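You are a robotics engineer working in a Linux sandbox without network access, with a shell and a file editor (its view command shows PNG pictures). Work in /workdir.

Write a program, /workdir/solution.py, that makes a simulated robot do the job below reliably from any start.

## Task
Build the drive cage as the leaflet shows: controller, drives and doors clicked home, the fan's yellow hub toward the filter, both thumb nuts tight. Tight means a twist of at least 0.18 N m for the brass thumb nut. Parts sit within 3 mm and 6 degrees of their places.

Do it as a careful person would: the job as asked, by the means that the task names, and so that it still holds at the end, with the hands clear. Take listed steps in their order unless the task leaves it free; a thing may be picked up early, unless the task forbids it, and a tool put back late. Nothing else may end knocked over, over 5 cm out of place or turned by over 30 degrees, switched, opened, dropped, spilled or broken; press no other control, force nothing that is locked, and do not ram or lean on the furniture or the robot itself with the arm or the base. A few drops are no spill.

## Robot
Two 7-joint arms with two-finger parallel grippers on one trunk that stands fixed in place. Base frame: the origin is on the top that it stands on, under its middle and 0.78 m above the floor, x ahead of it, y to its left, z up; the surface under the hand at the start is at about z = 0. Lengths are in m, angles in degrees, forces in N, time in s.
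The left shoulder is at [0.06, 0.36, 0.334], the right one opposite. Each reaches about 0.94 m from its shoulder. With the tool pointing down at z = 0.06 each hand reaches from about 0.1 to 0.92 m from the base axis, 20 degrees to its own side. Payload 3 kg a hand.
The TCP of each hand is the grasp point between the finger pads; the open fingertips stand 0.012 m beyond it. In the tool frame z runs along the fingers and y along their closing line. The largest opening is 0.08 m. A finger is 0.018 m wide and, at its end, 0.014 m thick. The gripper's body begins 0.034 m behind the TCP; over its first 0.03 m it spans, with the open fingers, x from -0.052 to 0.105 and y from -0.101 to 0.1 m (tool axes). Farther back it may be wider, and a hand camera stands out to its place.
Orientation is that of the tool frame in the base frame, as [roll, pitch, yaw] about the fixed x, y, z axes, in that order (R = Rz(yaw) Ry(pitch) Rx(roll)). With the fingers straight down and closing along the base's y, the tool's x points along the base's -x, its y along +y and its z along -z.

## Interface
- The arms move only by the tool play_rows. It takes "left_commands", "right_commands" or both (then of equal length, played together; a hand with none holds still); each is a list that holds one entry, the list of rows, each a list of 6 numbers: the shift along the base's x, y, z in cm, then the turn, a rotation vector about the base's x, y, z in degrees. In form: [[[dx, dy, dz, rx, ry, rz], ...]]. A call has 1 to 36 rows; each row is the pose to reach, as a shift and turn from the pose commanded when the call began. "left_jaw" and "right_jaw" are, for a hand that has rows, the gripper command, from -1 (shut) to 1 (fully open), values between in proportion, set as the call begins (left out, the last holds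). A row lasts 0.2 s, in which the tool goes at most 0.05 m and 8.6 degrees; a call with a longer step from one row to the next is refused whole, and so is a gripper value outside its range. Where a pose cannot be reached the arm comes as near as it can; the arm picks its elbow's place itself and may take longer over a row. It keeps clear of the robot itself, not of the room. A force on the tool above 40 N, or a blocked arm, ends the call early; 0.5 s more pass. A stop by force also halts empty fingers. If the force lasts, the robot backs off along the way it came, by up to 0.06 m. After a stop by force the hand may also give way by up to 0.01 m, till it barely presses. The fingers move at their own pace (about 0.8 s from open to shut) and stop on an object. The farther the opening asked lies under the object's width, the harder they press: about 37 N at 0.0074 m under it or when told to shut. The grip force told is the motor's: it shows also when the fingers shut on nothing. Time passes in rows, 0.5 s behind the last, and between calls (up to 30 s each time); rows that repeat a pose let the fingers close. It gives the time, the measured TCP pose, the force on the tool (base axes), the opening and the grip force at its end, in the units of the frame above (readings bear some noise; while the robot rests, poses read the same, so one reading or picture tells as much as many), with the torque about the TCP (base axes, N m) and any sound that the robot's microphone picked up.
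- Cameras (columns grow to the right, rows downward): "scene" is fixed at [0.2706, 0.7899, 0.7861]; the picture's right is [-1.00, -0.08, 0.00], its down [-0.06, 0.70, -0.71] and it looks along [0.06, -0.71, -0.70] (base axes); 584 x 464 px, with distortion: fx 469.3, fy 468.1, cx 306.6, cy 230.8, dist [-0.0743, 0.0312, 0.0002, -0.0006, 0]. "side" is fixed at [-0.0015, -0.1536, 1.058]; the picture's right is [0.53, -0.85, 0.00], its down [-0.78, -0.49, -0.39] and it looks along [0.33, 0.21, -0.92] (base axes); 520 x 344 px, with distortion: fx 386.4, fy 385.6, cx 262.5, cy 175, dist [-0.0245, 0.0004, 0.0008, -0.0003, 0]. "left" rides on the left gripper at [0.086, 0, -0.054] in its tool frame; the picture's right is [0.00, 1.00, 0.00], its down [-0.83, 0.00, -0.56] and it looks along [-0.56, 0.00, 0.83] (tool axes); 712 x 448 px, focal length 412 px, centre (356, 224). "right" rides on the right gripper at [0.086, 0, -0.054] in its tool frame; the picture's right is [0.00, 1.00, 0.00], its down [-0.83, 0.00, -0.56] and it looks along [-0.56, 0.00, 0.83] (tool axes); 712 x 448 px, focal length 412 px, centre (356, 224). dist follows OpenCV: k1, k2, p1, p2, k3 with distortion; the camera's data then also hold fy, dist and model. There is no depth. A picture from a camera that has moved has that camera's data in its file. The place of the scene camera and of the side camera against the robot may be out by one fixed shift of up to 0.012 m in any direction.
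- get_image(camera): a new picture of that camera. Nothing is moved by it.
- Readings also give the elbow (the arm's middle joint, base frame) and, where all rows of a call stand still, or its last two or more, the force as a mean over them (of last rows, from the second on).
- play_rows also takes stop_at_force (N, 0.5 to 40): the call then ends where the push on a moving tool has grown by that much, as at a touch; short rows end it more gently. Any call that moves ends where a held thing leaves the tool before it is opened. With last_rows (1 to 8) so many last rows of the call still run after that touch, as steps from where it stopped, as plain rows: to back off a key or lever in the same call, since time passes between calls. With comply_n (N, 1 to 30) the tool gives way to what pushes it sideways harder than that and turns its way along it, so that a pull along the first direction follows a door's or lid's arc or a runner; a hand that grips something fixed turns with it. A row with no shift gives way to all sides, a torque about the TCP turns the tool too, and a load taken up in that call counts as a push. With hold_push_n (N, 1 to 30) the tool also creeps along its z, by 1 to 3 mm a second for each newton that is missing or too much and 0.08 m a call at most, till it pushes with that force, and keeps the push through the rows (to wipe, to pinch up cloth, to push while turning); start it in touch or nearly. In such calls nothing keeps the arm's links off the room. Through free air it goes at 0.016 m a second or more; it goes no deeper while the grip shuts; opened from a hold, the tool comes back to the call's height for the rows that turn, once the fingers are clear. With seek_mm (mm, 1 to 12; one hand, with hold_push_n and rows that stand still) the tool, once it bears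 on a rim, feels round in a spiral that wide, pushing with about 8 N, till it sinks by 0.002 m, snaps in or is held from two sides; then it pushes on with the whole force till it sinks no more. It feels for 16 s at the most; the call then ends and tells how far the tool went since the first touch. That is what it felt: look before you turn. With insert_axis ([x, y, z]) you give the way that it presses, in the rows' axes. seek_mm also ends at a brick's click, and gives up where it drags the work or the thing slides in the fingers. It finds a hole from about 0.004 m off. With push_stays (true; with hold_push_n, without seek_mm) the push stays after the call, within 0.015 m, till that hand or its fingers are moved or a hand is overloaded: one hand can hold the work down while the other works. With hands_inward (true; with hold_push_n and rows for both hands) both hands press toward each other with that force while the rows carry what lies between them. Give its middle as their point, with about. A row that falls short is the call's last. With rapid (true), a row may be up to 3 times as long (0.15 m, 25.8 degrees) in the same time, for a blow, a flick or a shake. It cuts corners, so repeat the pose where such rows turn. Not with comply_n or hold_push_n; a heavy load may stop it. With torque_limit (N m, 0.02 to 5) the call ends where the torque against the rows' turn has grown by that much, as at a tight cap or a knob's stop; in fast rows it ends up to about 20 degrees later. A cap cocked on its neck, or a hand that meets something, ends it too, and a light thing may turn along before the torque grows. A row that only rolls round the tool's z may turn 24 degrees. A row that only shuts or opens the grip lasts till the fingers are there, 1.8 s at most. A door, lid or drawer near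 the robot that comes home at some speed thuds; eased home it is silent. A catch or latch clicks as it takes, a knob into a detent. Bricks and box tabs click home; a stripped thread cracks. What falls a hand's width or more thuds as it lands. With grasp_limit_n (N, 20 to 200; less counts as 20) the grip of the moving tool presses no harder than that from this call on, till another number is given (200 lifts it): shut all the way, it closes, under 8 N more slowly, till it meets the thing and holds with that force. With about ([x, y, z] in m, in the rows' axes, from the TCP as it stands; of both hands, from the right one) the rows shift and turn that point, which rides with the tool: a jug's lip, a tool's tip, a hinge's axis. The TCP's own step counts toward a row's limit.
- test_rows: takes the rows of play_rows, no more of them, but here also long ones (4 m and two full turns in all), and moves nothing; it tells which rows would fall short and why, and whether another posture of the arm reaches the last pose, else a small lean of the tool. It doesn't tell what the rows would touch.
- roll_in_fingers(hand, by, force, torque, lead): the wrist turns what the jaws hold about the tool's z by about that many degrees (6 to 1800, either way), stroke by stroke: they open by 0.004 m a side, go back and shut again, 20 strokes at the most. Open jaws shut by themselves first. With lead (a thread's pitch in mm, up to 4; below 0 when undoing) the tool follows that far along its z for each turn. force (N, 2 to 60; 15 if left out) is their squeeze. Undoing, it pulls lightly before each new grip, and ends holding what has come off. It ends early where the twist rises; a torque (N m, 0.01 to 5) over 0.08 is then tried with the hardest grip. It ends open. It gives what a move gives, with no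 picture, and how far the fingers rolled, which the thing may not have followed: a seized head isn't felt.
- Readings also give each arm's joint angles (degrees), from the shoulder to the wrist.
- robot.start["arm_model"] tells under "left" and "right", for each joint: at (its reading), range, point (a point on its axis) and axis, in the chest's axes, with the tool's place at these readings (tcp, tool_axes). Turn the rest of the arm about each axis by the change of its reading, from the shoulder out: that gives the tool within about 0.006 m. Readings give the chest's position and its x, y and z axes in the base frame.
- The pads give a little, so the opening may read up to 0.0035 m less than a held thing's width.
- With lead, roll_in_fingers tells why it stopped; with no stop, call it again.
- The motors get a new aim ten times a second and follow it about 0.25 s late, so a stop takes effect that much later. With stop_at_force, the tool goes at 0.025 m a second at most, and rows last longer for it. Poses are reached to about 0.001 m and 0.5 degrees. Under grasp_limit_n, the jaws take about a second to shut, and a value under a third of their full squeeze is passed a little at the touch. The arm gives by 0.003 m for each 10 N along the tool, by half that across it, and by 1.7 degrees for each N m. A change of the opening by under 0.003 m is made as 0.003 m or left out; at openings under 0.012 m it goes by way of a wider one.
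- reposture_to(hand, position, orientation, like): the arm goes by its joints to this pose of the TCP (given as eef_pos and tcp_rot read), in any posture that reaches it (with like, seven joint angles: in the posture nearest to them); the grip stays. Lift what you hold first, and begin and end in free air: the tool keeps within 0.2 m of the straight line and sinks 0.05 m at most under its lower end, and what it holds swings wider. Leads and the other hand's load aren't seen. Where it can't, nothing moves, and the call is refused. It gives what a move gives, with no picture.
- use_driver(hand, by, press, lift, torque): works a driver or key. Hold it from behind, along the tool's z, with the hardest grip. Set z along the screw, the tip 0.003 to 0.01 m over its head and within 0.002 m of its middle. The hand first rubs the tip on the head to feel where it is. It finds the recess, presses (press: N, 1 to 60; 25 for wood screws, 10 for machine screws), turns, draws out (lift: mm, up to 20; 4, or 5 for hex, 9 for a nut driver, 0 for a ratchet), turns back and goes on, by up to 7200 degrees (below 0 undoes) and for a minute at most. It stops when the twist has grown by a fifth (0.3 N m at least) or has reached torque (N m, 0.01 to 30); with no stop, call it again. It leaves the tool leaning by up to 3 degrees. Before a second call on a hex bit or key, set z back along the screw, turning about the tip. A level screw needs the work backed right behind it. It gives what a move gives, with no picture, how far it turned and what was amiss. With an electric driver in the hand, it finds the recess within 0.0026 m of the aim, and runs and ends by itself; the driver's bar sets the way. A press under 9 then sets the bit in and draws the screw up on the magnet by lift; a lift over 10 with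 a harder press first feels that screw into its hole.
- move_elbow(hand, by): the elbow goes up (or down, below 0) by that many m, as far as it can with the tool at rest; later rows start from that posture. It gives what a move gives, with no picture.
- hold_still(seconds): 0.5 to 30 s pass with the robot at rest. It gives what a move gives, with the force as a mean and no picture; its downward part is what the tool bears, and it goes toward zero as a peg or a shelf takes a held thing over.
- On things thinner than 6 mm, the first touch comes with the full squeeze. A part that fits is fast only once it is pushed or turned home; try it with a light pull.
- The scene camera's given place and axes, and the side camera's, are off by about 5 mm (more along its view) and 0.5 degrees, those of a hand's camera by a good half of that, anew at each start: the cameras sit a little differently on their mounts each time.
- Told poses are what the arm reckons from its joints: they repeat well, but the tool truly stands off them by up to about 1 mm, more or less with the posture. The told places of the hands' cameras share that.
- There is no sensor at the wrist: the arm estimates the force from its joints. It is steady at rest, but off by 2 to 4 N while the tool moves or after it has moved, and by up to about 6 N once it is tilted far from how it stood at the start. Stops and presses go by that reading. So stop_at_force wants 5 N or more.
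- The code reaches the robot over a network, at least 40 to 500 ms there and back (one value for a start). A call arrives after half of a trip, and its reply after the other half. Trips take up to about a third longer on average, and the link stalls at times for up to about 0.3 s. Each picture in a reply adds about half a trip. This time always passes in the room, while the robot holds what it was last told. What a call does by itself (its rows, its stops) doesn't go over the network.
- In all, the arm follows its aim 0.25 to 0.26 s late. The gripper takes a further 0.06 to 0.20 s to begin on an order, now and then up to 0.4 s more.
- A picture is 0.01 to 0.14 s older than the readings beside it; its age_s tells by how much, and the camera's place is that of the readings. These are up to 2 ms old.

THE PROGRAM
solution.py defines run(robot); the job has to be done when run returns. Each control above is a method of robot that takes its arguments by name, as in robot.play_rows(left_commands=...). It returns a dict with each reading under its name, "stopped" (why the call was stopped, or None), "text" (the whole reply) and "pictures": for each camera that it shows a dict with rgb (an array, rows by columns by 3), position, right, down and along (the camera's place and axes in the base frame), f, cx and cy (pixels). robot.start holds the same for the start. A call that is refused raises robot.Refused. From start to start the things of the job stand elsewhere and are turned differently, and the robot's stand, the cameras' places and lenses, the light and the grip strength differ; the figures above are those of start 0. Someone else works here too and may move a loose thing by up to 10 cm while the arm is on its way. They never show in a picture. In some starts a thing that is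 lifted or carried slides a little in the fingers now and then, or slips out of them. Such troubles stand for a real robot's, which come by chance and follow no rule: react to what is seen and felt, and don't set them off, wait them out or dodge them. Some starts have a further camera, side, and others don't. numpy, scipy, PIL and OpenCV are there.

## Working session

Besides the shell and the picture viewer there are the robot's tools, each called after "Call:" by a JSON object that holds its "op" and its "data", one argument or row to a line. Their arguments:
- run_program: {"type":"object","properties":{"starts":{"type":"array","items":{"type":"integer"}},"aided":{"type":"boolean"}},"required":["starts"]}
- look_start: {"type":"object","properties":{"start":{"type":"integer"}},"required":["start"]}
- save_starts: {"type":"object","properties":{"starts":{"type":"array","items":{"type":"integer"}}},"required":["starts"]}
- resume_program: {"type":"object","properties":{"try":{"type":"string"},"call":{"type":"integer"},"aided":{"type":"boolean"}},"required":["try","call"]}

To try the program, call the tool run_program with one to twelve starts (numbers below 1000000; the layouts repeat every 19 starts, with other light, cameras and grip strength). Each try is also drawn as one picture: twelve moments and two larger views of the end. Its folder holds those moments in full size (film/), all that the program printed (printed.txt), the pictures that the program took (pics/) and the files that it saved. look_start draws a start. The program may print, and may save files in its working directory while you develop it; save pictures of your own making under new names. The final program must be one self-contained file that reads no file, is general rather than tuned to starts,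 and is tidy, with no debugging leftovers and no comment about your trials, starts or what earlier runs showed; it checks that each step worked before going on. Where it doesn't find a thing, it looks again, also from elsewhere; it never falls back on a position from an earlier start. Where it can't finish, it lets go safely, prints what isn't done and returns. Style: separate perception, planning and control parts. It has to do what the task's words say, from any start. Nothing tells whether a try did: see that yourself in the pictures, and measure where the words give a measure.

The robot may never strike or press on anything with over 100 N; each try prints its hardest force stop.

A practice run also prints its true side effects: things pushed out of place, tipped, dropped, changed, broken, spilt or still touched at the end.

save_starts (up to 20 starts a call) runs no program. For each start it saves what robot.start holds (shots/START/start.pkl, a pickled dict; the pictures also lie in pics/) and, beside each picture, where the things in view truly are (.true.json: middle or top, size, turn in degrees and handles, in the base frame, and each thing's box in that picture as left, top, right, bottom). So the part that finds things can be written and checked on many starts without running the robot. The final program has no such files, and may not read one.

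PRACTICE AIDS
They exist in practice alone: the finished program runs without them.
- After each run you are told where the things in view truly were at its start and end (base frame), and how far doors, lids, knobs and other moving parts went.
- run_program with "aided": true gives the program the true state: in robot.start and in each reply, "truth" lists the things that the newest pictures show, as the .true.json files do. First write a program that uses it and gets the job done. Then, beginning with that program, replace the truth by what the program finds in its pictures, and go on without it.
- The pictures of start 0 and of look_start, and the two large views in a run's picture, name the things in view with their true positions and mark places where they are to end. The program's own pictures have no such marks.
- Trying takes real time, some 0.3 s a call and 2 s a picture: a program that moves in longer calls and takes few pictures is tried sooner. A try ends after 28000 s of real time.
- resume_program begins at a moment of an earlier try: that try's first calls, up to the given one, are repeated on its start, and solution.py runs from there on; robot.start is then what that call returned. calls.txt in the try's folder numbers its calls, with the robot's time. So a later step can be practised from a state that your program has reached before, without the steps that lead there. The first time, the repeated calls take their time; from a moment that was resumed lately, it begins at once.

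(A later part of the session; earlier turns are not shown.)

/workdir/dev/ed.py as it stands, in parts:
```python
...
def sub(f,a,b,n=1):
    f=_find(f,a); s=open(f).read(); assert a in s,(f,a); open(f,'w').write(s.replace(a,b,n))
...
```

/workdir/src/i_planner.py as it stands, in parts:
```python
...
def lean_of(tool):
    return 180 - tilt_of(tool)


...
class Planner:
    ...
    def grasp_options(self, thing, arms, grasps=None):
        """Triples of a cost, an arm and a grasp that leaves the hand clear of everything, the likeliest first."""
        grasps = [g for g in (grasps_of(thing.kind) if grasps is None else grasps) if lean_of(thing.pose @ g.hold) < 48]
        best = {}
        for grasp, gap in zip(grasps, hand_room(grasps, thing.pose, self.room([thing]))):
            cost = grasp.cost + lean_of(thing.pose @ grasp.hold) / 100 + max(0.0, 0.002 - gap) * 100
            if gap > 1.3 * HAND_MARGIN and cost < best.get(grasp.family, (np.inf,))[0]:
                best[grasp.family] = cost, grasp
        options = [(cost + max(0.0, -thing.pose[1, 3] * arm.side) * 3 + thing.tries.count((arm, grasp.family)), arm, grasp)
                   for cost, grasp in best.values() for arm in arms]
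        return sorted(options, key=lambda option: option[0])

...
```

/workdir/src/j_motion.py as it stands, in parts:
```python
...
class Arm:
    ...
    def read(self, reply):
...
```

```bash
cd /workdir && cat dev/sim.py dev/why.py dev/par.sh dev/debug.py dev/build.py dev/lg.sh dev/ed.py
```

```text
"""offline kinematic harness: sim.py LAYOUT[:SEED] ... ; env SLIP, MOVE, FROM, V"""
exec(open('/workdir/dev/lib.py').read())
import types
SLIP=float(os.environ.get('SLIP',0)); MOVE=float(os.environ.get('MOVE',0))
class Body:
    def __init__(s,kind,pose): s.kind,s.pose,s.place,s.rise,s.shape,s.tight=kind,pose.copy(),None,0,SHAPES[kind],False
    def boxes(s): return HULLS[s.kind].at(s.pose)
class Fake:
    class Refused(Exception): pass
    def __init__(s,start,state,seed):
        s.start=start; s.t=state['t']; s.rng=np.random.default_rng(seed); s.arms={h:Arm(h,start) for h in HANDS}; s.notes=[]
        for a,d in zip(s.arms.values(),state['arms']): a.q,a.gap=np.array(d['q']),d['gap']; a.aim=a.tool=d['tool']; s.step(a,a.tool) if setattr(a,'load',None) is None else 0; a.fall=None
        s.bodies=[Body(k,p) for k,p,*_ in state['things']]; s.cage=s.bodies[0]; s.extent=state['extent']; s.calls=0; s.drops=0; s.picks=0
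        cy=s.cage.pose[1,3]; s.table=((-.05,.80),(cy-.605,cy+.48))
    def note(s,*a): s.notes.append(' '.join(map(fmt,a))); log('  ##',*a)
    def reply(s,stopped=None,text='',heard=None):
        r=dict(stopped=stopped,text=text+'t: ',t=s.t); s.calls+=1
        if heard: r['heard']=heard
        for h,a in s.arms.items():
            r.update({h+'_joint angles':a.q,h+'_finger_gap':a.gap,h+'_force':np.zeros(3),h+'_eef_pos':a.tool[:3,3],h+'_tcp_rot':Rotation.from_matrix(a.tool[:3,:3]).as_euler('xyz',degrees=True)})
        return r
    def setq(s,a,q):
        a.q=q; a.tool=a.linkage.state(q)[0][0]
        if a.load: a.load.pose=a.tool@inverse(a.hold)
    def check(s,a,what):
        o=[x for x in s.arms.values() if x is not a][0]
        hand=(PALM.grown(-3)+finger_boxes(a.gap)).at(a.tool); links=a.body.boxes(a.q,slice(1,None)).grown(-8); load=a.load.boxes() if a.load else NO_BOXES
        things=[(b.kind,b.boxes()) for b in s.bodies if b is not a.load]+[('mast',MAST),('bases',a.body.base+o.body.base),('other',o.body.boxes(o.q).grown(-8)+(PALM+finger_boxes(o.gap)).at(o.tool)),
            ('table',Boxes.spanning((pm(2000),pm(2000),(-200,-1)))),('wall',Boxes.spanning((pm(2000),(s.table[1][0]/MM-600,s.table[1][0]/MM-150),pm(2000))))]
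        allb=sum((b for _,b in things),NO_BOXES)
        for name,mine in (('hand',hand),('links',links),('load',load)):
            if mine.clearance(allb)<-1.2*MM:
                for k,b in things:
                    c=mine.clearance(b)
                    if c<-1.2*MM and not(name=='load' and (k=='cage' and a.load.pose[2,3]>.06 and tilt_of(a.load.pose)<5 or k.endswith('rest') and tilt_of(a.load.pose)<5)) and (name,k) not in s.seen and not(name=='hand' and a.gap<.001 and k in PRESS_POINTS and what=='rows'):
                        s.seen.add((name,k)); s.note('COLLISION',what,a.hand,name,k,c/MM,a.tool)
    def land(s,b,spread,tumble):
        R=b.pose[:3,:3]; st=[x for x in STANCES[b.kind] if x.steady]
        if tumble: st=[x for x in st if x.tilt>0 or b.kind in('bar','nut')]; stance=st[s.rng.integers(len(st))]; yaw=s.rng.uniform(0,360)
        else: stance=max(STANCES[b.kind],key=lambda x:(b.pose@inverse(x.pose))[2,2]); yaw=heading(b.pose@inverse(stance.pose))
        room=sum((o.boxes() for o in s.bodies if o is not b),MAST+s.arms['left'].body.base+s.arms['right'].body.base)
        for k in range(400):
            xy=b.pose[:2,3]+s.rng.normal(size=2)*(spread+k*.0005); p=stance.placed(*xy,0,yaw)
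            if HULLS[b.kind].at(p).clearance(room)>0 and all(lo+.03<v<hi-.03 for v,(lo,hi) in zip(xy,s.table)): break
        b.pose=p
    def let_go(s,a,fell=False):
        b,a.load,a.fall=a.load,None,None
        for pl in s.job.places:
            for sym in pl.symmetries:
                d=inverse(s.cage.pose@pl.pose@sym)@b.pose
                if pl.kind==b.kind and np.linalg.norm(d[:2,3])<.003 and gap_between(d,np.eye(4))[1]<5 and d[2,3]<pl.entry+.01*fell:
                    b.place=pl; b.rise=.0062 if b.kind=='nut' else .0011*pl.clicks; b.pose=shift(z=b.rise)@s.cage.pose@pl.pose@sym; return
        low=carry(b.pose,b.shape.corners)[:,2].min()
        if low>.03 and not fell: s.note('LETGO HIGH',b.kind,b.pose)
        s.land(b,.02 if low>.03 else 0,low>.03)
        if fell: s.drops+=1; log('  ## fell',b.kind,b.pose)
    def jaw(s,a,v):
        want=(v+1)*.04
        if a.load and want>a.gap+MM: s.let_go(a)
        if a.load: return
        for b in s.bodies:
            if b.kind in TRUE_NAMES and want<a.gap and np.linalg.norm(b.pose[:3,3]-a.tool[:3,3])<.13:
                if want==0 and _near_is(b,a): b.pose=swivelled(b.pose,W.skew,a.tool[:3,3])
                l=carry(inverse(a.tool)@b.pose,skin_of(b.kind)); l=l[(np.abs(l[:,0])<.009)&(l[:,2]>-.0065)&(l[:,2]<.0122)&(np.abs(l[:,1])<a.gap/2+.002)]
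                if len(l)>3 and np.ptp(l[:,1])>want:
                    b.pose=shift(*(a.tool[:3,1]*-(l[:,1].max()+l[:,1].min())/2))@b.pose
                    a.gap=np.ptp(l[:,1])-.0008; a.load=b; b.place=None; a.hold=inverse(b.pose)@a.tool; s.picks+=1
                    a.fall=s.rng.integers(2,7) if s.rng.random()<SLIP else None; a.slide=s.rng.random()<SLIP; return
        a.gap=want
    def meddle(s,a):
        if a.load and a.load.pose[2,3]>.16 and a.slide:
            a.slide=False; a.hold=a.hold@turn('y',s.rng.uniform(-6,6))@shift(s.rng.uniform(-.002,.002),0,-s.rng.uniform(0,.004)); s.setq(a,a.q); log('  ## slid')
        if a.load and a.fall is not None:
            a.fall-=1
            if a.fall<=0 and a.load.pose[2,3]>.05: s.let_go(a,True); a.gap=0.; return True
        if s.rng.random()<MOVE:
            c=[b for b in s.bodies if b.kind in('door','nut') and b.place is None and all(b is not x.load and np.linalg.norm(x.tool[:3,3]-b.pose[:3,3])>.15 for x in s.arms.values())]
            if c: b=c[s.rng.integers(len(c))]; s.land(b,.05,False); log('  ## moved',b.kind,b.pose)
    def step(s,a,goal):
        q=a.q; L=a.linkage
        for _ in range(8):
            (tool,),(points,),(axes,)=L.state(q); e=np.r_[goal[:3,3]-tool[:3,3],cv2.Rodrigues(goal[:3,:3]@tool[:3,:3].T)[0].ravel()]
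            if np.linalg.norm(e)<2e-5: break
            J=np.c_[np.cross(axes,tool[:3,3]-points),axes].T; q=np.clip(q+np.clip(np.degrees(J.T@np.linalg.solve(J@J.T+1e-5*np.eye(6),e)),-12,12),L.range[:,0],L.range[:,1])
        s.setq(a,q)
    def play_rows(s,stop_at_force=None,**k):
        h=[h for h in HANDS if h+'_commands' in k][0]; a=s.arms[h]; rows=k[h+'_commands'][0]; A=a.aim; s.seen=set(); s.t+=.5+.2*len(rows)
        if h+'_jaw' in k: s.jaw(a,k[h+'_jaw'])
        for r in rows:
            P=frame(A[:3,3]+np.array(r[:3])/100,cv2.Rodrigues(np.radians(r[3:]))[0]@A[:3,:3]); s.step(a,P); a.aim=P
            stop="the force on the tool changed by as much as was asked; the commanded pose now lies on the row's line"
            if stop_at_force and a.gap<.001 and not a.load:
                for b in s.bodies:
                    if b.place and b.kind!='nut':
                        top=carry(b.pose,np.array(PRESS_POINTS[b.kind])*MM)
                        if np.linalg.norm(top[:2]-a.tool[:2,3])<.004 and a.tool[2,3]-FINGERTIP<top[2]:
                            snap=b.rise>0 and stop_at_force>15
                            if snap: b.pose=shift(z=-b.rise)@b.pose; b.rise=0
                            return s.reply(stop,heard='snap' if snap else None)
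            if stop_at_force and a.load and carry(a.load.pose,a.load.shape.corners)[:,2].min()<-MM and r[2]<0: return s.reply(stop)
            s.check(a,'rows')
        if gap_between(a.aim,a.tool)[0]>.003: s.note('SHORT',h,a.aim,a.q)
        if s.meddle(a): a.aim=a.tool; return s.reply('the held thing left the tool')
        return s.reply()
    def reposture_to(s,hand,position,orientation,like):
        a=s.arms[hand]; o=[x for x in s.arms.values() if x is not a][0]; q0=a.q; q1=np.array(like); s.seen=set()
        path=q0+np.linspace(0,1,2+int(np.abs(q1-q0).max()/4))[:,None]*(q1-q0)
        if (a.body.boxes(path,slice(1,None))+PALM.at(a.linkage.state(path)[0])).clearance(o.body.boxes(o.q)+PALM.at(o.tool))<0: s.note('refused',hand); raise s.Refused()
        for q in path: s.setq(a,q); s.check(a,'swing')
        a.aim=frame(position,Rotation.from_euler('xyz',orientation,degrees=True).as_matrix()); s.step(a,a.aim); s.t+=.75+np.abs(q1-q0).max()/38
        s.meddle(a); return s.reply()
    def roll_in_fingers(s,hand,by,**k):
        a=s.arms[hand]; s.t+=by/15
        if a.load: s.let_go(a)
        b=min([b for b in s.bodies if b.kind=='nut'],key=lambda b:np.linalg.norm(b.pose[:3,3]-a.tool[:3,3]))
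        d=min(b.rise,min(by,940)/360*MM); b.rise-=d; b.pose=shift(z=-d)@b.pose; s.step(a,shift(z=-d)@a.aim); a.aim=a.tool; a.gap=.032; b.tight=b.rise<1e-6
        return s.reply(text='the twist at the wrist rose to the torque asked for' if b.tight else '')
    def hold_still(s,seconds): return s.reply()
    def visible(s,b,p):
        a=s.arms[p.hand]; cam=p.tool@a.mount; c=carry(b.pose,b.shape.centre); l=carry(inverse(cam),c)
        if l[2]<.02 or abs(l[0]/l[2])>.8 or abs(l[1]/l[2])>.5: return False
        for aim in [c]+list(carry(b.pose,b.shape.corners[::3]))[:6]:
            d=np.linalg.norm(aim-cam[:3,3]); pts=cam[:3,3]+np.linspace(.1,1-.012/d,40)[:,None]*(aim-cam[:3,3])
            room=sum((o.boxes() for o in s.bodies if o is not b and not o.kind.endswith('rest')),p.around)
            if Boxes.dots(pts).clearance(room)>0: return True
        return False
W=None
def _near_is(b,a): return W.target is not None and np.allclose(W.target.pose,b.pose,atol=1e-4)
_again=Planner.grasp_again
def _grasp_again(self,arm,thing,*a):
    W.target=Thing(thing.kind,thing.pose.copy()); g=_again(self,arm,thing,*a); W.skew=g.skew if g else 0; return g
Planner.grasp_again=_grasp_again
def _snap(self,arm):
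    o=self.planner.partner(arm); W.t+=.3; W.pics+=1
    return types.SimpleNamespace(hand=arm.hand,tool=arm.tool,gap=arm.gap,around=MAST+arm.body.base+o.body.base+o.boxes(),balance=lambda g:None)
Motion.snap=_snap
def _near(thing,within): 
    c=[b for b in W.bodies if b.kind==thing.kind and np.linalg.norm(b.pose[:3,3]-thing.pose[:3,3])<within]
    return min(c,key=lambda b:np.linalg.norm(b.pose[:3,3]-thing.pose[:3,3])) if c else None
def _track(self,thing,pictures):
    b=_near(thing,.014)
    if not b or not any(W.visible(b,p) for p in pictures) or b.kind!='nut' and gap_between(b.pose,thing.pose)[1]>20: return False
    thing.pose=b.pose.copy(); return True
def _discover(self,scans,kind,count,region=None):
    out=[]
    for b in W.bodies:
        if len(out)<count and b.kind==kind and b.place is None and not any(t.kind==kind and np.linalg.norm(t.pose[:3,3]-b.pose[:3,3])<.01 for t in self.scene.things) and any(W.visible(b,p) for p in scans):
            out.append(Thing(kind,b.pose.copy())); self.scene.things.append(out[-1])
    return out
def _rise(self,thing,pictures):
    b=[b for b in W.bodies if b.place is thing.place]
    return b[0].rise if b and any(W.visible(b[0],p) for p in pictures) else None
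def _held(thing,tool,sights):
    b=[a.load for a in W.arms.values() if a.load]
    return types.SimpleNamespace(pose=b[0].pose.copy() if b else thing.pose,support=.9*len(b),count=99)
Vision.track,Vision.discover,Vision.rise_in_place,Vision.held_pose=_track,_discover,_rise,staticmethod(_held)
Vision.scans=lambda s,p,without=():p; Vision.sight=Vision.anchored=lambda s,p,without=():p; Vision.faces_right_way=lambda s,t,p:True
if os.path.exists('/workdir/dev/sim_more.py'): exec(open('/workdir/dev/sim_more.py').read())
def log_reply(c,r): DEV['t']=r['t']
def simulate(k,seed=0,prepare=None):
    global W
    start,state=pickle.load(open('/workdir/dev/states/%d.pkl'%k,'rb')); W=Fake(start,state,seed*100+k); W.pics=0; W.target=None; j=W.job=Job(W); dev_restore(j,state,True); j.done=0
    for a in j.arms: a.read(W.reply()); a.aim=a.tool
    DEV.update(job=j,t=W.t,t0=time.time(),log=open('/tmp/sim_%d_%d.log'%(k,seed),'w'))
    for pl in j.places[:int(os.environ.get('FROM',0))]:
        t=[t for t in j.scene.things if t.kind==pl.kind and t.place is None][0]; b=_near(t,.001); t.pose=j.scene.cage.pose@pl.pose; b.pose=t.pose.copy(); t.place=b.place=pl; j.done+=1
    if prepare: prepare(j)
    t0=time.process_time(); out='OK'; troubles=[]
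    global print
    print=lambda *a,**k:(troubles.append(' '.join(map(str,a))) if 'file' not in k else __builtins__.print(*a,**k))
    try: j.build()
    except Trouble as t: out='FAILED at %d: %s'%(j.done,t)
    except Exception: out=traceback.format_exc()[-700:]
    else: j.finish()
    del print
    if out=='OK' and not all(b.place and b.rise<1e-6 for b in W.bodies if b.kind in TRUE_NAMES): out='WRONG'
    import collections
    print('%d:%d'%(k,seed),out,'| cpu %.0f robot %.0f calls %d pics %d picks %d drops %d'%(time.process_time()-t0,W.t,W.calls,W.pics,W.picks,W.drops),dict(collections.Counter(troubles)),flush=True)
    for n in W.notes[:int(os.environ.get('V',4))]: print('     ',n[:170])
    return j
if __name__=='__main__' and sys.argv[0].endswith('sim.py'):
    for a in sys.argv[1:]: simulate(*map(int,a.split(':')))
exec(open('/workdir/dev/sim.py').read())
import collections
def state(k):
    start,st=pickle.load(open('/workdir/dev/states/%d.pkl'%k,'rb')); j=Job(Still(start)); dev_restore(j,st,True); DEV['job']=j; return j
def why_way(P,way,room):
    arm=way.arm
    if way.gear.at(way.poses[0]).clearance(room)<.007: return 'entry gear'
    for i,(h,a) in enumerate(way.checks):
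        if h.clearance(a)<HAND_MARGIN: return 'check%d'%i
    s=arm.linkage.postures(way.poses[0])
    if not len(s): return 'no ik0'
    if not len(arm.linkage.postures(way.poses[1])): return 'no ik1'
    f=P.paths(way,s)
    if not len(f): return 'limits'
    g=arm.body.gaps(f,room,.02)
    if not (g.min(1)>LINK_MARGIN).any(): return 'links'
    return 'OK' if P.solve(way,room) else 'missed'
def why(j,t):
    P=j.planner; print(t.kind,fmt(t.pose))
    for name,gs in (('fine',None),('rough',rough_grasps(t))):
        opts=P.grasp_options(t,j.arms,gs); out=collections.Counter()
        for c,arm,g in opts:
            tool,hand=t.pose@g.hold,hand_boxes(g.opening); room,others=P.room(),P.room([t]); top=raised(tool,HULLS[t.kind].at(inverse(g.hold))+hand); entry=tool@shift(z=-.11)
            r=why_way(P,Way(arm,[entry,tool,top],hand,[(hand.at(trace(entry,tool)),room),(hand.at(trace(tool,top)),others)]),room); out[arm.hand+' '+r]+=1
            if r in('OK','missed') and name=='fine': print('     ',arm.hand,r,g.family,fmt(tool))
        print('  ',name,len(opts)//2,dict(out))
#!/bin/bash
# par.sh case...: the harness on two cores
export OMP_NUM_THREADS=1
printf '%s\n' "$@" | xargs -P 2 -n 1 timeout ${TO:-500} python3 /workdir/dev/sim.py
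import pickle, time, os, glob, traceback
import warnings; warnings.filterwarnings("ignore", message="Gimbal")
np.set_printoptions(precision=2, suppress=True, linewidth=170)
DEV = dict(t=0.0, truth=[], log=open('log.txt', 'w'), rec=open('record.pkl', 'wb'), n=0, t0=time.time())
TRUE_NAMES = {'controller': 'controller board', 'drive': 'slim drive', 'fan': 'cage fan', 'filter': 'dust filter', 'door': 'bay door', 'bar': 'lock bar', 'nut': 'brass thumb nut'}
def fmt(v):
    if isinstance(v, np.ndarray) and v.shape == (4, 4):
        return "<%s|%s>" % (" ".join("%.1f" % x for x in v[:3, 3] * 1e3), " ".join("%.1f" % x for x in Rotation.from_matrix(v[:3, :3]).as_euler('xyz', degrees=True)))
    return "%.2f" % v if isinstance(v, (float, np.floating)) else str(v)
def log(*a):
    print("[%.0f %.0f]" % (DEV['t'], time.time() - DEV['t0']), *map(fmt, a), file=DEV['log'], flush=True)
def dev_state():
    j = DEV['job']; th = j.scene.things
    def g(x): return None if x is None else dict(x.__dict__)
    return dict(t=DEV['t'], things=[(t.kind, t.pose, t.merit, None if t.place is None else j.places.index(t.place), {k: v for k, v in t.__dict__.items() if isinstance(v, (bool, int, float)) and k != 'merit'}) for t in th],
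                extent=j.scene.extent, surveyed=j.scene.surveyed, mounts=j.vision.mounts, greys=j.vision.greys, done=j.done, clicks=j.motion.clicks,
                job={k: v for k, v in j.__dict__.items() if isinstance(v, (bool, int, float, dict)) }, lost=[(t.kind, t.pose) for t in j.scene.lost],
                arms=[dict(aim=a.aim, tool=a.tool, q=a.q, gap=a.gap, mount=a.mount, load=th.index(a.load) if a.load in th else None, grasp=g(a.grasp)) for a in j.arms])
def dev_restore(j, s, readings=False):
    j.scene.things = []
    for kind, pose, merit, place, more in s['things']:
        t = Thing(kind, pose, merit); t.place = None if place is None else j.places[place]; t.__dict__.update(more); j.scene.things.append(t)
    j.scene.extent, j.scene.surveyed, j.vision.mounts, j.vision.greys, j.done, j.motion.clicks = s['extent'], s['surveyed'], s['mounts'], s['greys'], s['done'], s['clicks']
    j.__dict__.update(s['job']); j.scene.lost = [Thing(*t) for t in s.get('lost', [])]
    for a, d in zip(j.arms, s['arms']):
        a.aim, a.mount = d['aim'], d['mount']
        if readings: a.tool, a.q, a.gap = d['tool'], d['q'], d['gap']
        if d['load'] is not None:
            a.load = j.scene.things[d['load']]; a.grasp = Grasp(None, 0, 0); a.grasp.__dict__.update(d['grasp'])
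def dev_records(folder):
    out = []
    with open(folder + '/record.pkl', 'rb') as f:
        while True:
            try: out.append(pickle.load(f))
            except (EOFError, pickle.UnpicklingError): return out
def log_before():
    pickle.dump(('state', dev_state()), DEV['rec']); DEV['rec'].flush()
def log_reply(control, reply):
    DEV['t'] = reply['t']; DEV['reply'] = reply
    head = reply['text'][:reply['text'].index('t: ')].strip()
    extra = {k: v for k, v in reply.items() if k not in DEV['keys'] and k != 'truth' and 'joints allow' not in k and 'mean force' not in k and 'stopped in' not in k and 'stops so far' not in k and 'stopped (' not in k}
    if head or extra or reply['stopped']:
        log('   !', control, (head or reply['stopped'] or '').replace("; the commanded pose now lies on the row's line, as far along as the tool got", ' (line)').replace('the force on the tool changed by as much as was asked', 'FORCE'), extra or '', *[a.force for a in DEV['job'].arms])
def log_picture(reply, picture):
    data = reply['pictures'][picture.hand]; DEV['truth'] = reply.get('truth', []); DEV['n'] += 1
    small = {k: v for k, v in data.items() if k != 'rgb'}; small['png'] = cv2.imencode('.png', np.asarray(data['rgb'], np.uint8))[1]
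    picture.n = DEV['n']; log('    pic', DEV['n'], picture.hand)
    pickle.dump(('picture', DEV['n'], small, picture.hand, picture.tool, picture.gap, picture.robot, DEV['truth'], dev_state()), DEV['rec']); DEV['rec'].flush()
    DEV.setdefault('seen', []).append(DEV['truth'])
def nearest_truth(thing, truth):
    c = [t for t in truth if t['name'] == TRUE_NAMES.get(thing.kind)]
    if not c: return ''
    t = min(c, key=lambda t: np.linalg.norm(np.array(t['centre']) - thing.pose[:3, 3]))
    return "err %s yaw %s tilt %s" % (np.round((thing.pose[:3, 3] - t['centre']) * 1e3, 1), t['yaw'], t['tilt'])
def log_truth(thing):
    if DEV['truth']: log('      truth', thing.kind, nearest_truth(thing, DEV['truth']))
def log_nut(job, arm, thing): pass
def log_scene(s):
    truth = [t for ts in DEV.get('seen', []) for t in ts]
    for t in s.scene.things: log('   ', t.kind, t.merit, t.pose, nearest_truth(t, truth))
def log_begin(job, robot):
    DEV['job'] = job; DEV['keys'] = set(robot.start) | {'arm_model'}; DEV['t'] = robot.start['t']
    if robot.start['t'] > 0.01:
        states = [r[1] for r in dev_records('/workdir/runs/' + open('/workdir/dev/resume.txt').read().strip()) if r[0] == 'state']
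        s = min(states, key=lambda s: abs(s['t'] - robot.start['t'])); log('resumed at', s['t'], robot.start['t'])
        dev_restore(job, s)
real_run = run
def run(robot):
    if robot.start['t'] > 0.01:
        first = pickle.load(open('/workdir/runs/' + open('/workdir/dev/resume.txt').read().strip() + '/start.pkl', 'rb'))
        robot.start['arm_model'] = first['arm_model']; robot.start['pictures'] = first['pictures']
    pickle.dump({k: v for k, v in robot.start.items()}, open('start.pkl', 'wb'))
    try: real_run(robot)
    except SystemExit: log_before()
    except Exception: log(traceback.format_exc()); print(traceback.format_exc()[-900:])
    print('real time %.0f s, robot %.0f s, %d pictures' % (time.time() - DEV['t0'], DEV['t'], DEV['n']))
import glob,sys,re
# usage: build.py [final] [extra files appended]
s=''.join(open(f).read() for f in sorted(glob.glob('/workdir/src/*.py')))
if 'final' in sys.argv: s=''.join(l for l in s.splitlines(True) if not l.rstrip().endswith('#D'))
else: s+=''.join('\n\n'+open(f).read() for f in ['/workdir/dev/debug.py']+sys.argv[1:])
compile(s,'solution.py','exec'); open('/workdir/solution.py','w').write(s); print(len(s.splitlines()),'lines')
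#!/bin/bash
# lg.sh RUN [from-time] [to-time]: condensed log
grep -v -E "    pic| swing|anchor" /workdir/runs/$1*/log.txt | awk -v a=${2:-0} -v b=${3:-99999} '{t=substr($1,2)+0; if($1 !~ /^\[/ || (t>=a && t<=b)) print}' | cut -c1-${W:-170}
import glob
def _find(f,a):
    if '/' in f: return f
    hits=[x for x in sorted(glob.glob('/workdir/src/*.py')) if a in open(x).read()]
    own=[x for x in hits if x.split('/')[-1].startswith(f)]
    assert own or len(hits)==1,(f,a,hits)
    return (own or hits)[0]
def sub(f,a,b,n=1):
    f=_find(f,a); s=open(f).read(); assert a in s,(f,a); open(f,'w').write(s.replace(a,b,n))
def between(f,a,b,new):
    f=_find(f,a); s=open(f).read(); i=s.index(a); j=s.index(b,i+1) if b else len(s); open(f,'w').write(s[:i]+new+s[j:])
```

View /workdir/start0/pics/000_scene.png

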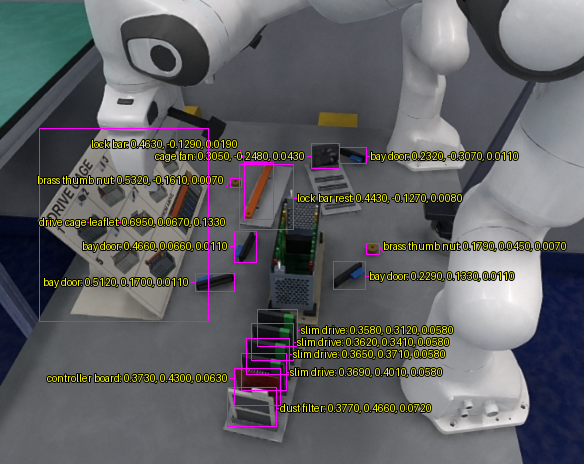

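```bash
cd /workdir && python3 - <<'E'
exec(open('dev/ed.py').read())
sub('i',"cost = grasp.cost + lean_of(thing.pose @ grasp.hold) / 100 + max(0.0, 0.002 - gap) * 100","cost = grasp.cost + (lean_of(thing.pose @ grasp.hold) / 50) ** 2 + max(0.0, 0.002 - gap) * 100")
E
python3 dev/build.py && cat dev/lib.py dev/t_final.py
```

```text
2560 lines
import glob, pickle, json, sys, os, time, tempfile
for _f in sorted(glob.glob('/workdir/src/*.py')): exec(compile(open(_f).read(), _f, 'exec'), globals())
_cwd=os.getcwd(); os.chdir(tempfile.mkdtemp()); exec(compile(open('/workdir/dev/debug.py').read(),'debug','exec'),globals()); os.chdir(_cwd)
DEV['log']=sys.stdout
def log_before(): pass
class Still:
    class Refused(Exception): pass
    def __init__(s,start): s.start=start
def folder(run): return sorted(glob.glob('/workdir/runs/%s*'%run))[0]
_R={}
def records(run):
    if run not in _R: _R[run]=dev_records(folder(run))
    return _R[run]
def job_at(run,t=None,n=None):
    """the Job as it was at robot time t, or when picture n was taken"""
    R=records(run); j=Job(Still(pickle.load(open(folder(run)+'/start.pkl','rb')))); DEV['job']=j
    s=[r for r in R if r[0]=='picture' and r[1]==n][0][-1] if n else min([r[1] for r in R if r[0]=='state'][::-1],key=lambda s:abs(s['t']-t))
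    dev_restore(j,s,True); return j
def picture(run,n,greys=None):
    R=records(run); _,_,d,hand,tool,gap,robot,truth,s=[r for r in R if r[0]=='picture' and r[1]==n][0]
    o=s['arms'][1-HANDS.index(hand)]; d=dict(d,rgb=cv2.imdecode(d['png'],1))
    p=Picture(d,hand,tool,gap,[(fingers_shape(gap),tool),(fingers_shape(o['gap']),o['tool']),(PALM_SHAPE,o['tool'])],robot); p.truth=truth; p.n=n
    if greys is None: greys=[r for r in R if r[0]=='picture'][-1][-1]['greys']
    if greys: p.balance(greys[hand])
    return p
def upright(im): return cv2.rotate(im,cv2.ROTATE_180)
def to8(rgb,gamma=1.4): return np.ascontiguousarray((255*np.clip(rgb/255,0,1)**(1/gamma)).astype(np.uint8)[...,::-1])
def plain(p,s=.7):
    im=cv2.resize(upright(to8(p.rgb)),None,fx=s,fy=s,interpolation=cv2.INTER_AREA); cv2.putText(im,'%d %s'%(p.n,p.hand),(4,14),0,.45,(0,255,255)); return im
def show(outlines,poses,s=2,crop=True,pad=20):
    o=outlines[0]; im=cv2.resize(to8(o.sight.picture.rgb,1.5),None,fx=s,fy=s,interpolation=cv2.INTER_CUBIC); al=[]
    for o,T in zip(outlines,poses):
        px=o.pixels(T); m=o.matched(T); al.append(px)
        for u,g in zip((px+.5)*s-.5,m): cv2.circle(im,tuple(np.round(u*8).astype(int)),8,(0,255,255) if g else (255,0,255),-1,cv2.LINE_AA,3)
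    al=np.vstack(al)
    if crop and len(al):
        lo=np.maximum((al.min(0)-pad)*s,0).astype(int); hi=((al.max(0)+pad)*s).astype(int); im=im[lo[1]:hi[1],lo[0]:hi[0]]
    return upright(im)
def crop(p,sight,point,half=60,s=3):
    u=p.project(carry(inverse(sight.camera),point)); x,y=np.clip(u,half,p.size-half).astype(int)
    im=upright(cv2.resize(to8(p.rgb[y-half:y+half,x-half:x+half],1.5),None,fx=s,fy=s,interpolation=cv2.INTER_CUBIC)); cv2.putText(im,'%d %s'%(p.n,p.hand),(4,14),0,.45,(0,255,255)); return im
def sheet(ims,out='/workdir/v/a.png',width=1500):
    rows=[];cur=[];w=0
    for i in ims:
        if w+i.shape[1]>width and cur: rows.append(cur);cur=[];w=0
        cur.append(i[:,:width]);w+=i.shape[1]
    rows.append(cur); R=[]; width=max(sum(i.shape[1] for i in r) for r in rows)
    for r in rows:
        H=max(i.shape[0] for i in r); x=np.hstack([cv2.copyMakeBorder(i,0,H-i.shape[0],0,0,0) for i in r]); R.append(cv2.copyMakeBorder(x,0,0,0,width-x.shape[1],0))
    if os.path.exists(out): os.remove(out)
    cv2.imwrite(out,np.vstack(R))
def draw_boxes(im,B,proj,col=(0,255,255)):
    sg=np.array(list(itertools.product((-1,1),repeat=3)))
    for c,A,h in zip(B.centres,B.axes,B.halves):
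        X=c+(sg*h)@A.T
        for i in range(8):
            for j in range(i):
                if np.abs(sg[i]-sg[j]).sum()==2:
                    u,ok=proj(X[i]+np.linspace(0,1,8)[:,None]*(X[j]-X[i])); u=u[ok]
                    if len(u)>1: cv2.polylines(im,[np.round(u).astype(np.int32)],False,col,1,cv2.LINE_AA)
def ortho_sheet(sc,things,res=.0025):
    x,y=np.meshgrid(np.arange(.9,-.08,-res),np.arange(.8,-.7,-res),indexing='ij'); X=np.stack([x,y,0*x],-1); im=np.zeros(x.shape+(3,),np.uint8); best=np.full(x.shape,9.)
    for s in sc:
        p=s.sight.picture; l=carry(s.to_camera,X); px=p.project(l); at,seen=s.read(X); ok=p.shows(px)&(s.reach[at]>0); d=np.linalg.norm(X[...,:2]-s.sight.camera[:2,3],axis=-1); m=ok&(d<best); best[m]=d[m]
        im[m]=np.clip(p.rgb[at][m]*1.3,0,255)[:,::-1]
    for t in things:
        c=carry(t.pose,t.shape.corners); u=np.c_[(.8-c[:,1])/res,(.9-c[:,0])/res].astype(np.int32); cv2.polylines(im,[cv2.convexHull(u)],True,(255,0,255),1); cv2.putText(im,'%s%.2f'%(t.kind[:2],t.merit),tuple(int(w) for w in u.min(0)),0,.38,(0,255,255))
    return im

def match_truth(things,truth):
    out=[]; seen=[]
    for t in truth:
        if t['name'] in TRUE_NAMES.values() and not any(o['name']==t['name'] and np.allclose(o['centre'],t['centre'],atol=.003) for o in seen): seen.append(t)
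    left=list(seen)
    for th in things:
        if th.kind not in TRUE_NAMES: continue
        c=[t for t in left if t['name']==TRUE_NAMES[th.kind] and np.linalg.norm(th.pose[:3,3]-t['centre'])<.008]
        if c: left.remove(c[0]); out.append('%s%.2f'%(th.kind[:2],th.merit))
        else: out.append('FALSE-%s%.2f(%d,%d,%d|%d)'%(th.kind,th.merit,*(th.pose[:3,3]*1e3),tilt_of(th.pose)))
    return ' '.join(out+['MISS-%s(%d,%d,%d|%d)'%(t['name'].split()[-1],*(np.array(t['centre'])*1e3),t['tilt']) for t in left])
def survey_state(run):
    """job after calibration, with the survey's pictures"""
    R=records(run); P=[r for r in R if r[0]=='picture']
    lines=open(folder(run)+'/log.txt').read().split('mount left')[0]; n=lines.count('    pic ')
    j=job_at(run,n=n); ps=[picture(run,i+1,j.vision.greys) for i in range(n)]
    for a in j.arms:
        own=[p for p in ps[:8] if p.hand==a.hand][:4]
        j.vision.told[a.hand]=a.mount; f=j.vision.fingers[a.hand]=copy.copy(own[0]); f.rgb=np.mean([p.rgb for p in own],axis=0)
    k=lines.split('extent')[0].count('    pic ')
    j.vision.calibrate(ps[k:]); _R.clear()
    return j,ps
exec(open('/workdir/dev/lib.py').read())
for d in sorted(glob.glob('/workdir/runs/%s*'%sys.argv[1])):
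    run=os.path.basename(d); R=dev_records(d); 
    truth=[t for r in R if r[0]=='picture' for t in r[7]]
    s=[r[1] for r in R if r[0]=='state'][-1]
    th=[Thing(k,p,m) for k,p,m,_,_ in s['things']]
    print(run, match_truth(th,truth), '|', ' '.join('%s%.2f'%(t.kind.replace(' ','')[:5],t.merit) for t in th if t.kind not in TRUE_NAMES), np.round(s['extent'],2).ravel())
```

Call:
{"op": "run_program", "data": {
  "starts": [0,5,7],
  "aided": true
}}

```text
start 0: the program ran to its end; ended at 1417 s after 672 calls; force stops 0; side effects: none; picture: runs/027_start0/film.png
truly, at the start (base frame, m): cage fan middle [0.305, -0.248, 0.043], turned -73.0 degrees; dust filter middle [0.377, 0.466, 0.072], turned -97.0 degrees; lock bar middle [0.463, -0.129, 0.019], turned -96.0 degrees; slim drive middle [0.358, 0.312, 0.058], turned -97.0 degrees; slim drive middle [0.362, 0.341, 0.058], turned -97.0 degrees; slim drive middle [0.365, 0.371, 0.058], turned -97.0 degrees; slim drive middle [0.369, 0.401, 0.058], turned -97.0 degrees; bay door middle [0.512, 0.17, 0.011], turned -63.0 degrees; bay door middle [0.229, 0.133, 0.011], turned 138.0 degrees; bay door middle [0.232, -0.307, 0.011], turned 63.0 degrees; bay door middle [0.466, 0.066, 0.011], turned -8.0 degrees; brass thumb nut middle [0.179, 0.045, 0.007], turned -82.0 degrees; brass thumb nut middle [0.532, -0.161, 0.007], turned -49.0 degrees; controller board middle [0.373, 0.43, 0.063], turned -97.0 degrees; drive cage leaflet middle [0.695, 0.067, 0.133], turned -89.0 degrees; lock bar rest middle [0.443, -0.127, 0.008], turned -96.0 degrees
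truly, at the end (base frame, m): cage fan middle [0.34, 0.078, 0.097], turned -90.0 degrees; dust filter middle [0.34, 0.05, 0.084], turned -90.0 degrees; lock bar middle [0.362, 0.13, 0.139], turned -90.0 degrees; slim drive middle [0.34, 0.108, 0.07], turned -90.0 degrees; slim drive middle [0.34, 0.132, 0.07], turned -90.0 degrees; slim drive middle [0.34, 0.156, 0.07], turned -90.0 degrees; slim drive middle [0.34, 0.18, 0.07], turned -90.0 degrees; bay door middle [0.34, 0.132, 0.136], turned -90.0 degrees; bay door middle [0.34, 0.108, 0.136], turned -91.0 degrees; bay door middle [0.34, 0.156, 0.136], turned -90.0 degrees; bay door middle [0.34, 0.18, 0.136], turned -90.0 degrees; brass thumb nut middle [0.362, 0.03, 0.15], turned -56.0 degrees; brass thumb nut middle [0.362, 0.23, 0.15], turned -29.0 degrees; controller board middle [0.34, 0.203, 0.075], turned -90.0 degrees; drive rest middle [0.367, 0.387, 0.014], turned -97.0 degrees
fan: it caught on the way in
door: the left arm didn't get there: stopped (left hand): the held thing left the tool; the commanded pose is now the measured one
door: it caught on the way in
The drive cage is built.
real time 695 s, robot 1417 s, 177 pictures

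start 5: the program ran to its end; ended at 1734 s after 720 calls; force stops 1, the hardest at 40 N; side effects: none; picture: runs/027_start5/film.png
truly, at the start (base frame, m): cage fan middle [0.192, -0.186, 0.043], turned -112.0 degrees; dust filter middle [0.332, 0.502, 0.072], turned -85.0 degrees; lock bar middle [0.447, -0.191, 0.019], turned -104.0 degrees; slim drive middle [0.347, 0.347, 0.058], turned -85.0 degrees; slim drive middle [0.344, 0.377, 0.058], turned -85.0 degrees; slim drive middle [0.341, 0.407, 0.058], turned -85.0 degrees; slim drive middle [0.338, 0.437, 0.058], turned -85.0 degrees; bay door middle [0.568, -0.016, 0.011], turned -52.0 degrees; bay door middle [0.187, -0.101, 0.018], turned 70.0 degrees; bay door middle [0.55, -0.175, 0.011], turned -1.0 degrees; bay door middle [0.185, -0.236, 0.011], turned 61.0 degrees; brass thumb nut middle [0.511, 0.174, 0.007], turned 54.0 degrees; brass thumb nut middle [0.461, 0.122, 0.007], turned 125.0 degrees; controller board middle [0.335, 0.466, 0.063], turned -85.0 degrees; lock bar rest middle [0.427, -0.186, 0.008], turned -104.0 degrees; drive rest middle [0.339, 0.425, 0.014], turned -85.0 degrees
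truly, at the end (base frame, m): cage fan middle [0.34, 0.078, 0.097], turned -90.0 degrees; dust filter middle [0.34, 0.05, 0.084], turned -90.0 degrees; lock bar middle [0.362, 0.13, 0.139], turned -90.0 degrees; slim drive middle [0.34, 0.156, 0.07], turned -90.0 degrees; slim drive middle [0.34, 0.18, 0.07], turned -90.0 degrees; slim drive middle [0.34, 0.108, 0.07], turned -90.0 degrees; slim drive middle [0.34, 0.132, 0.07], turned -90.0 degrees; bay door middle [0.34, 0.156, 0.136], turned -90.0 degrees; bay door middle [0.34, 0.132, 0.136], turned -90.0 degrees; bay door middle [0.34, 0.18, 0.136], turned -90.0 degrees; bay door middle [0.34, 0.108, 0.136], turned -90.0 degrees; brass thumb nut middle [0.362, 0.03, 0.15], turned -4.0 degrees; brass thumb nut middle [0.362, 0.23, 0.15], turned 90.0 degrees; controller board middle [0.34, 0.203, 0.075], turned -90.0 degrees; drive rest middle [0.339, 0.423, 0.014], turned -85.0 degrees
filter: it caught on the way in
filter: it caught on the way in
door: it isn't where it was
The drive cage is built.
real time 809 s, robot 1734 s, 198 pictures

start 7: the program ran to its end; ended at 870 s after 533 calls; force stops 0; side effects: none; picture: runs/027_start7/film.png
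truly, at the start (base frame, m): cage fan middle [0.325, -0.326, 0.043], turned -91.0 degrees; dust filter middle [0.214, 0.383, 0.072], turned -63.0 degrees; lock bar middle [0.455, -0.228, 0.019], turned -90.0 degrees; slim drive middle [0.285, 0.244, 0.058], turned -63.0 degrees; slim drive middle [0.272, 0.27, 0.058], turned -63.0 degrees; slim drive middle [0.258, 0.297, 0.058], turned -63.0 degrees; slim drive middle [0.244, 0.324, 0.058], turned -63.0 degrees; bay door middle [0.503, 0.038, 0.011], turned -157.0 degrees; bay door middle [0.202, -0.297, 0.011], turned 20.0 degrees; bay door middle [0.304, -0.395, 0.011], turned -110.0 degrees; bay door middle [0.22, 0.03, 0.011], turned -72.0 degrees; brass thumb nut middle [0.439, -0.069, 0.007], turned -95.0 degrees; brass thumb nut middle [0.515, -0.156, 0.007], turned 71.0 degrees; controller board middle [0.231, 0.35, 0.063], turned -63.0 degrees; drive cage leaflet middle [0.669, 0.11, 0.133], turned -89.0 degrees; lock bar rest middle [0.435, -0.228, 0.008], turned -90.0 degrees
truly, at the end (base frame, m): cage fan middle [0.341, -0.022, 0.097], turned -90.0 degrees; dust filter middle [0.462, 0.265, 0.035], turned -90.0 degrees; lock bar middle [0.455, -0.228, 0.019], turned -90.0 degrees; slim drive middle [0.34, 0.08, 0.07], turned -90.0 degrees; slim drive middle [0.34, 0.056, 0.07], turned -90.0 degrees; slim drive middle [0.34, 0.032, 0.07], turned -90.0 degrees; slim drive middle [0.34, 0.008, 0.07], turned -90.0 degrees; bay door middle [0.503, 0.038, 0.011], turned -157.0 degrees; bay door middle [0.202, -0.297, 0.011], turned 20.0 degrees; bay door middle [0.304, -0.395, 0.011], turned -110.0 degrees; bay door middle [0.22, 0.03, 0.011], turned -72.0 degrees; brass thumb nut middle [0.439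, -0.069, 0.007], turned -95.0 degrees; brass thumb nut middle [0.515, -0.156, 0.007], turned 71.0 degrees; controller board middle [0.34, 0.103, 0.075], turned -90.0 degrees
drive: it isn't where it was
filter: it isn't where it was
filter: it caught on the way in
filter: it caught on the way in
filter: the filter can't be found
filter: the filter can't be found
filter: no hand can take a filter
filter: no hand can take a filter
filter: no hand can take a filter
filter: no hand can take a filter
filter: no hand can take a filter
Stopped: the filter doesn't go into its place
Not done: filter, door, door, door, door, bar, nut, nut
real time 496 s, robot 870 s, 194 pictures
```

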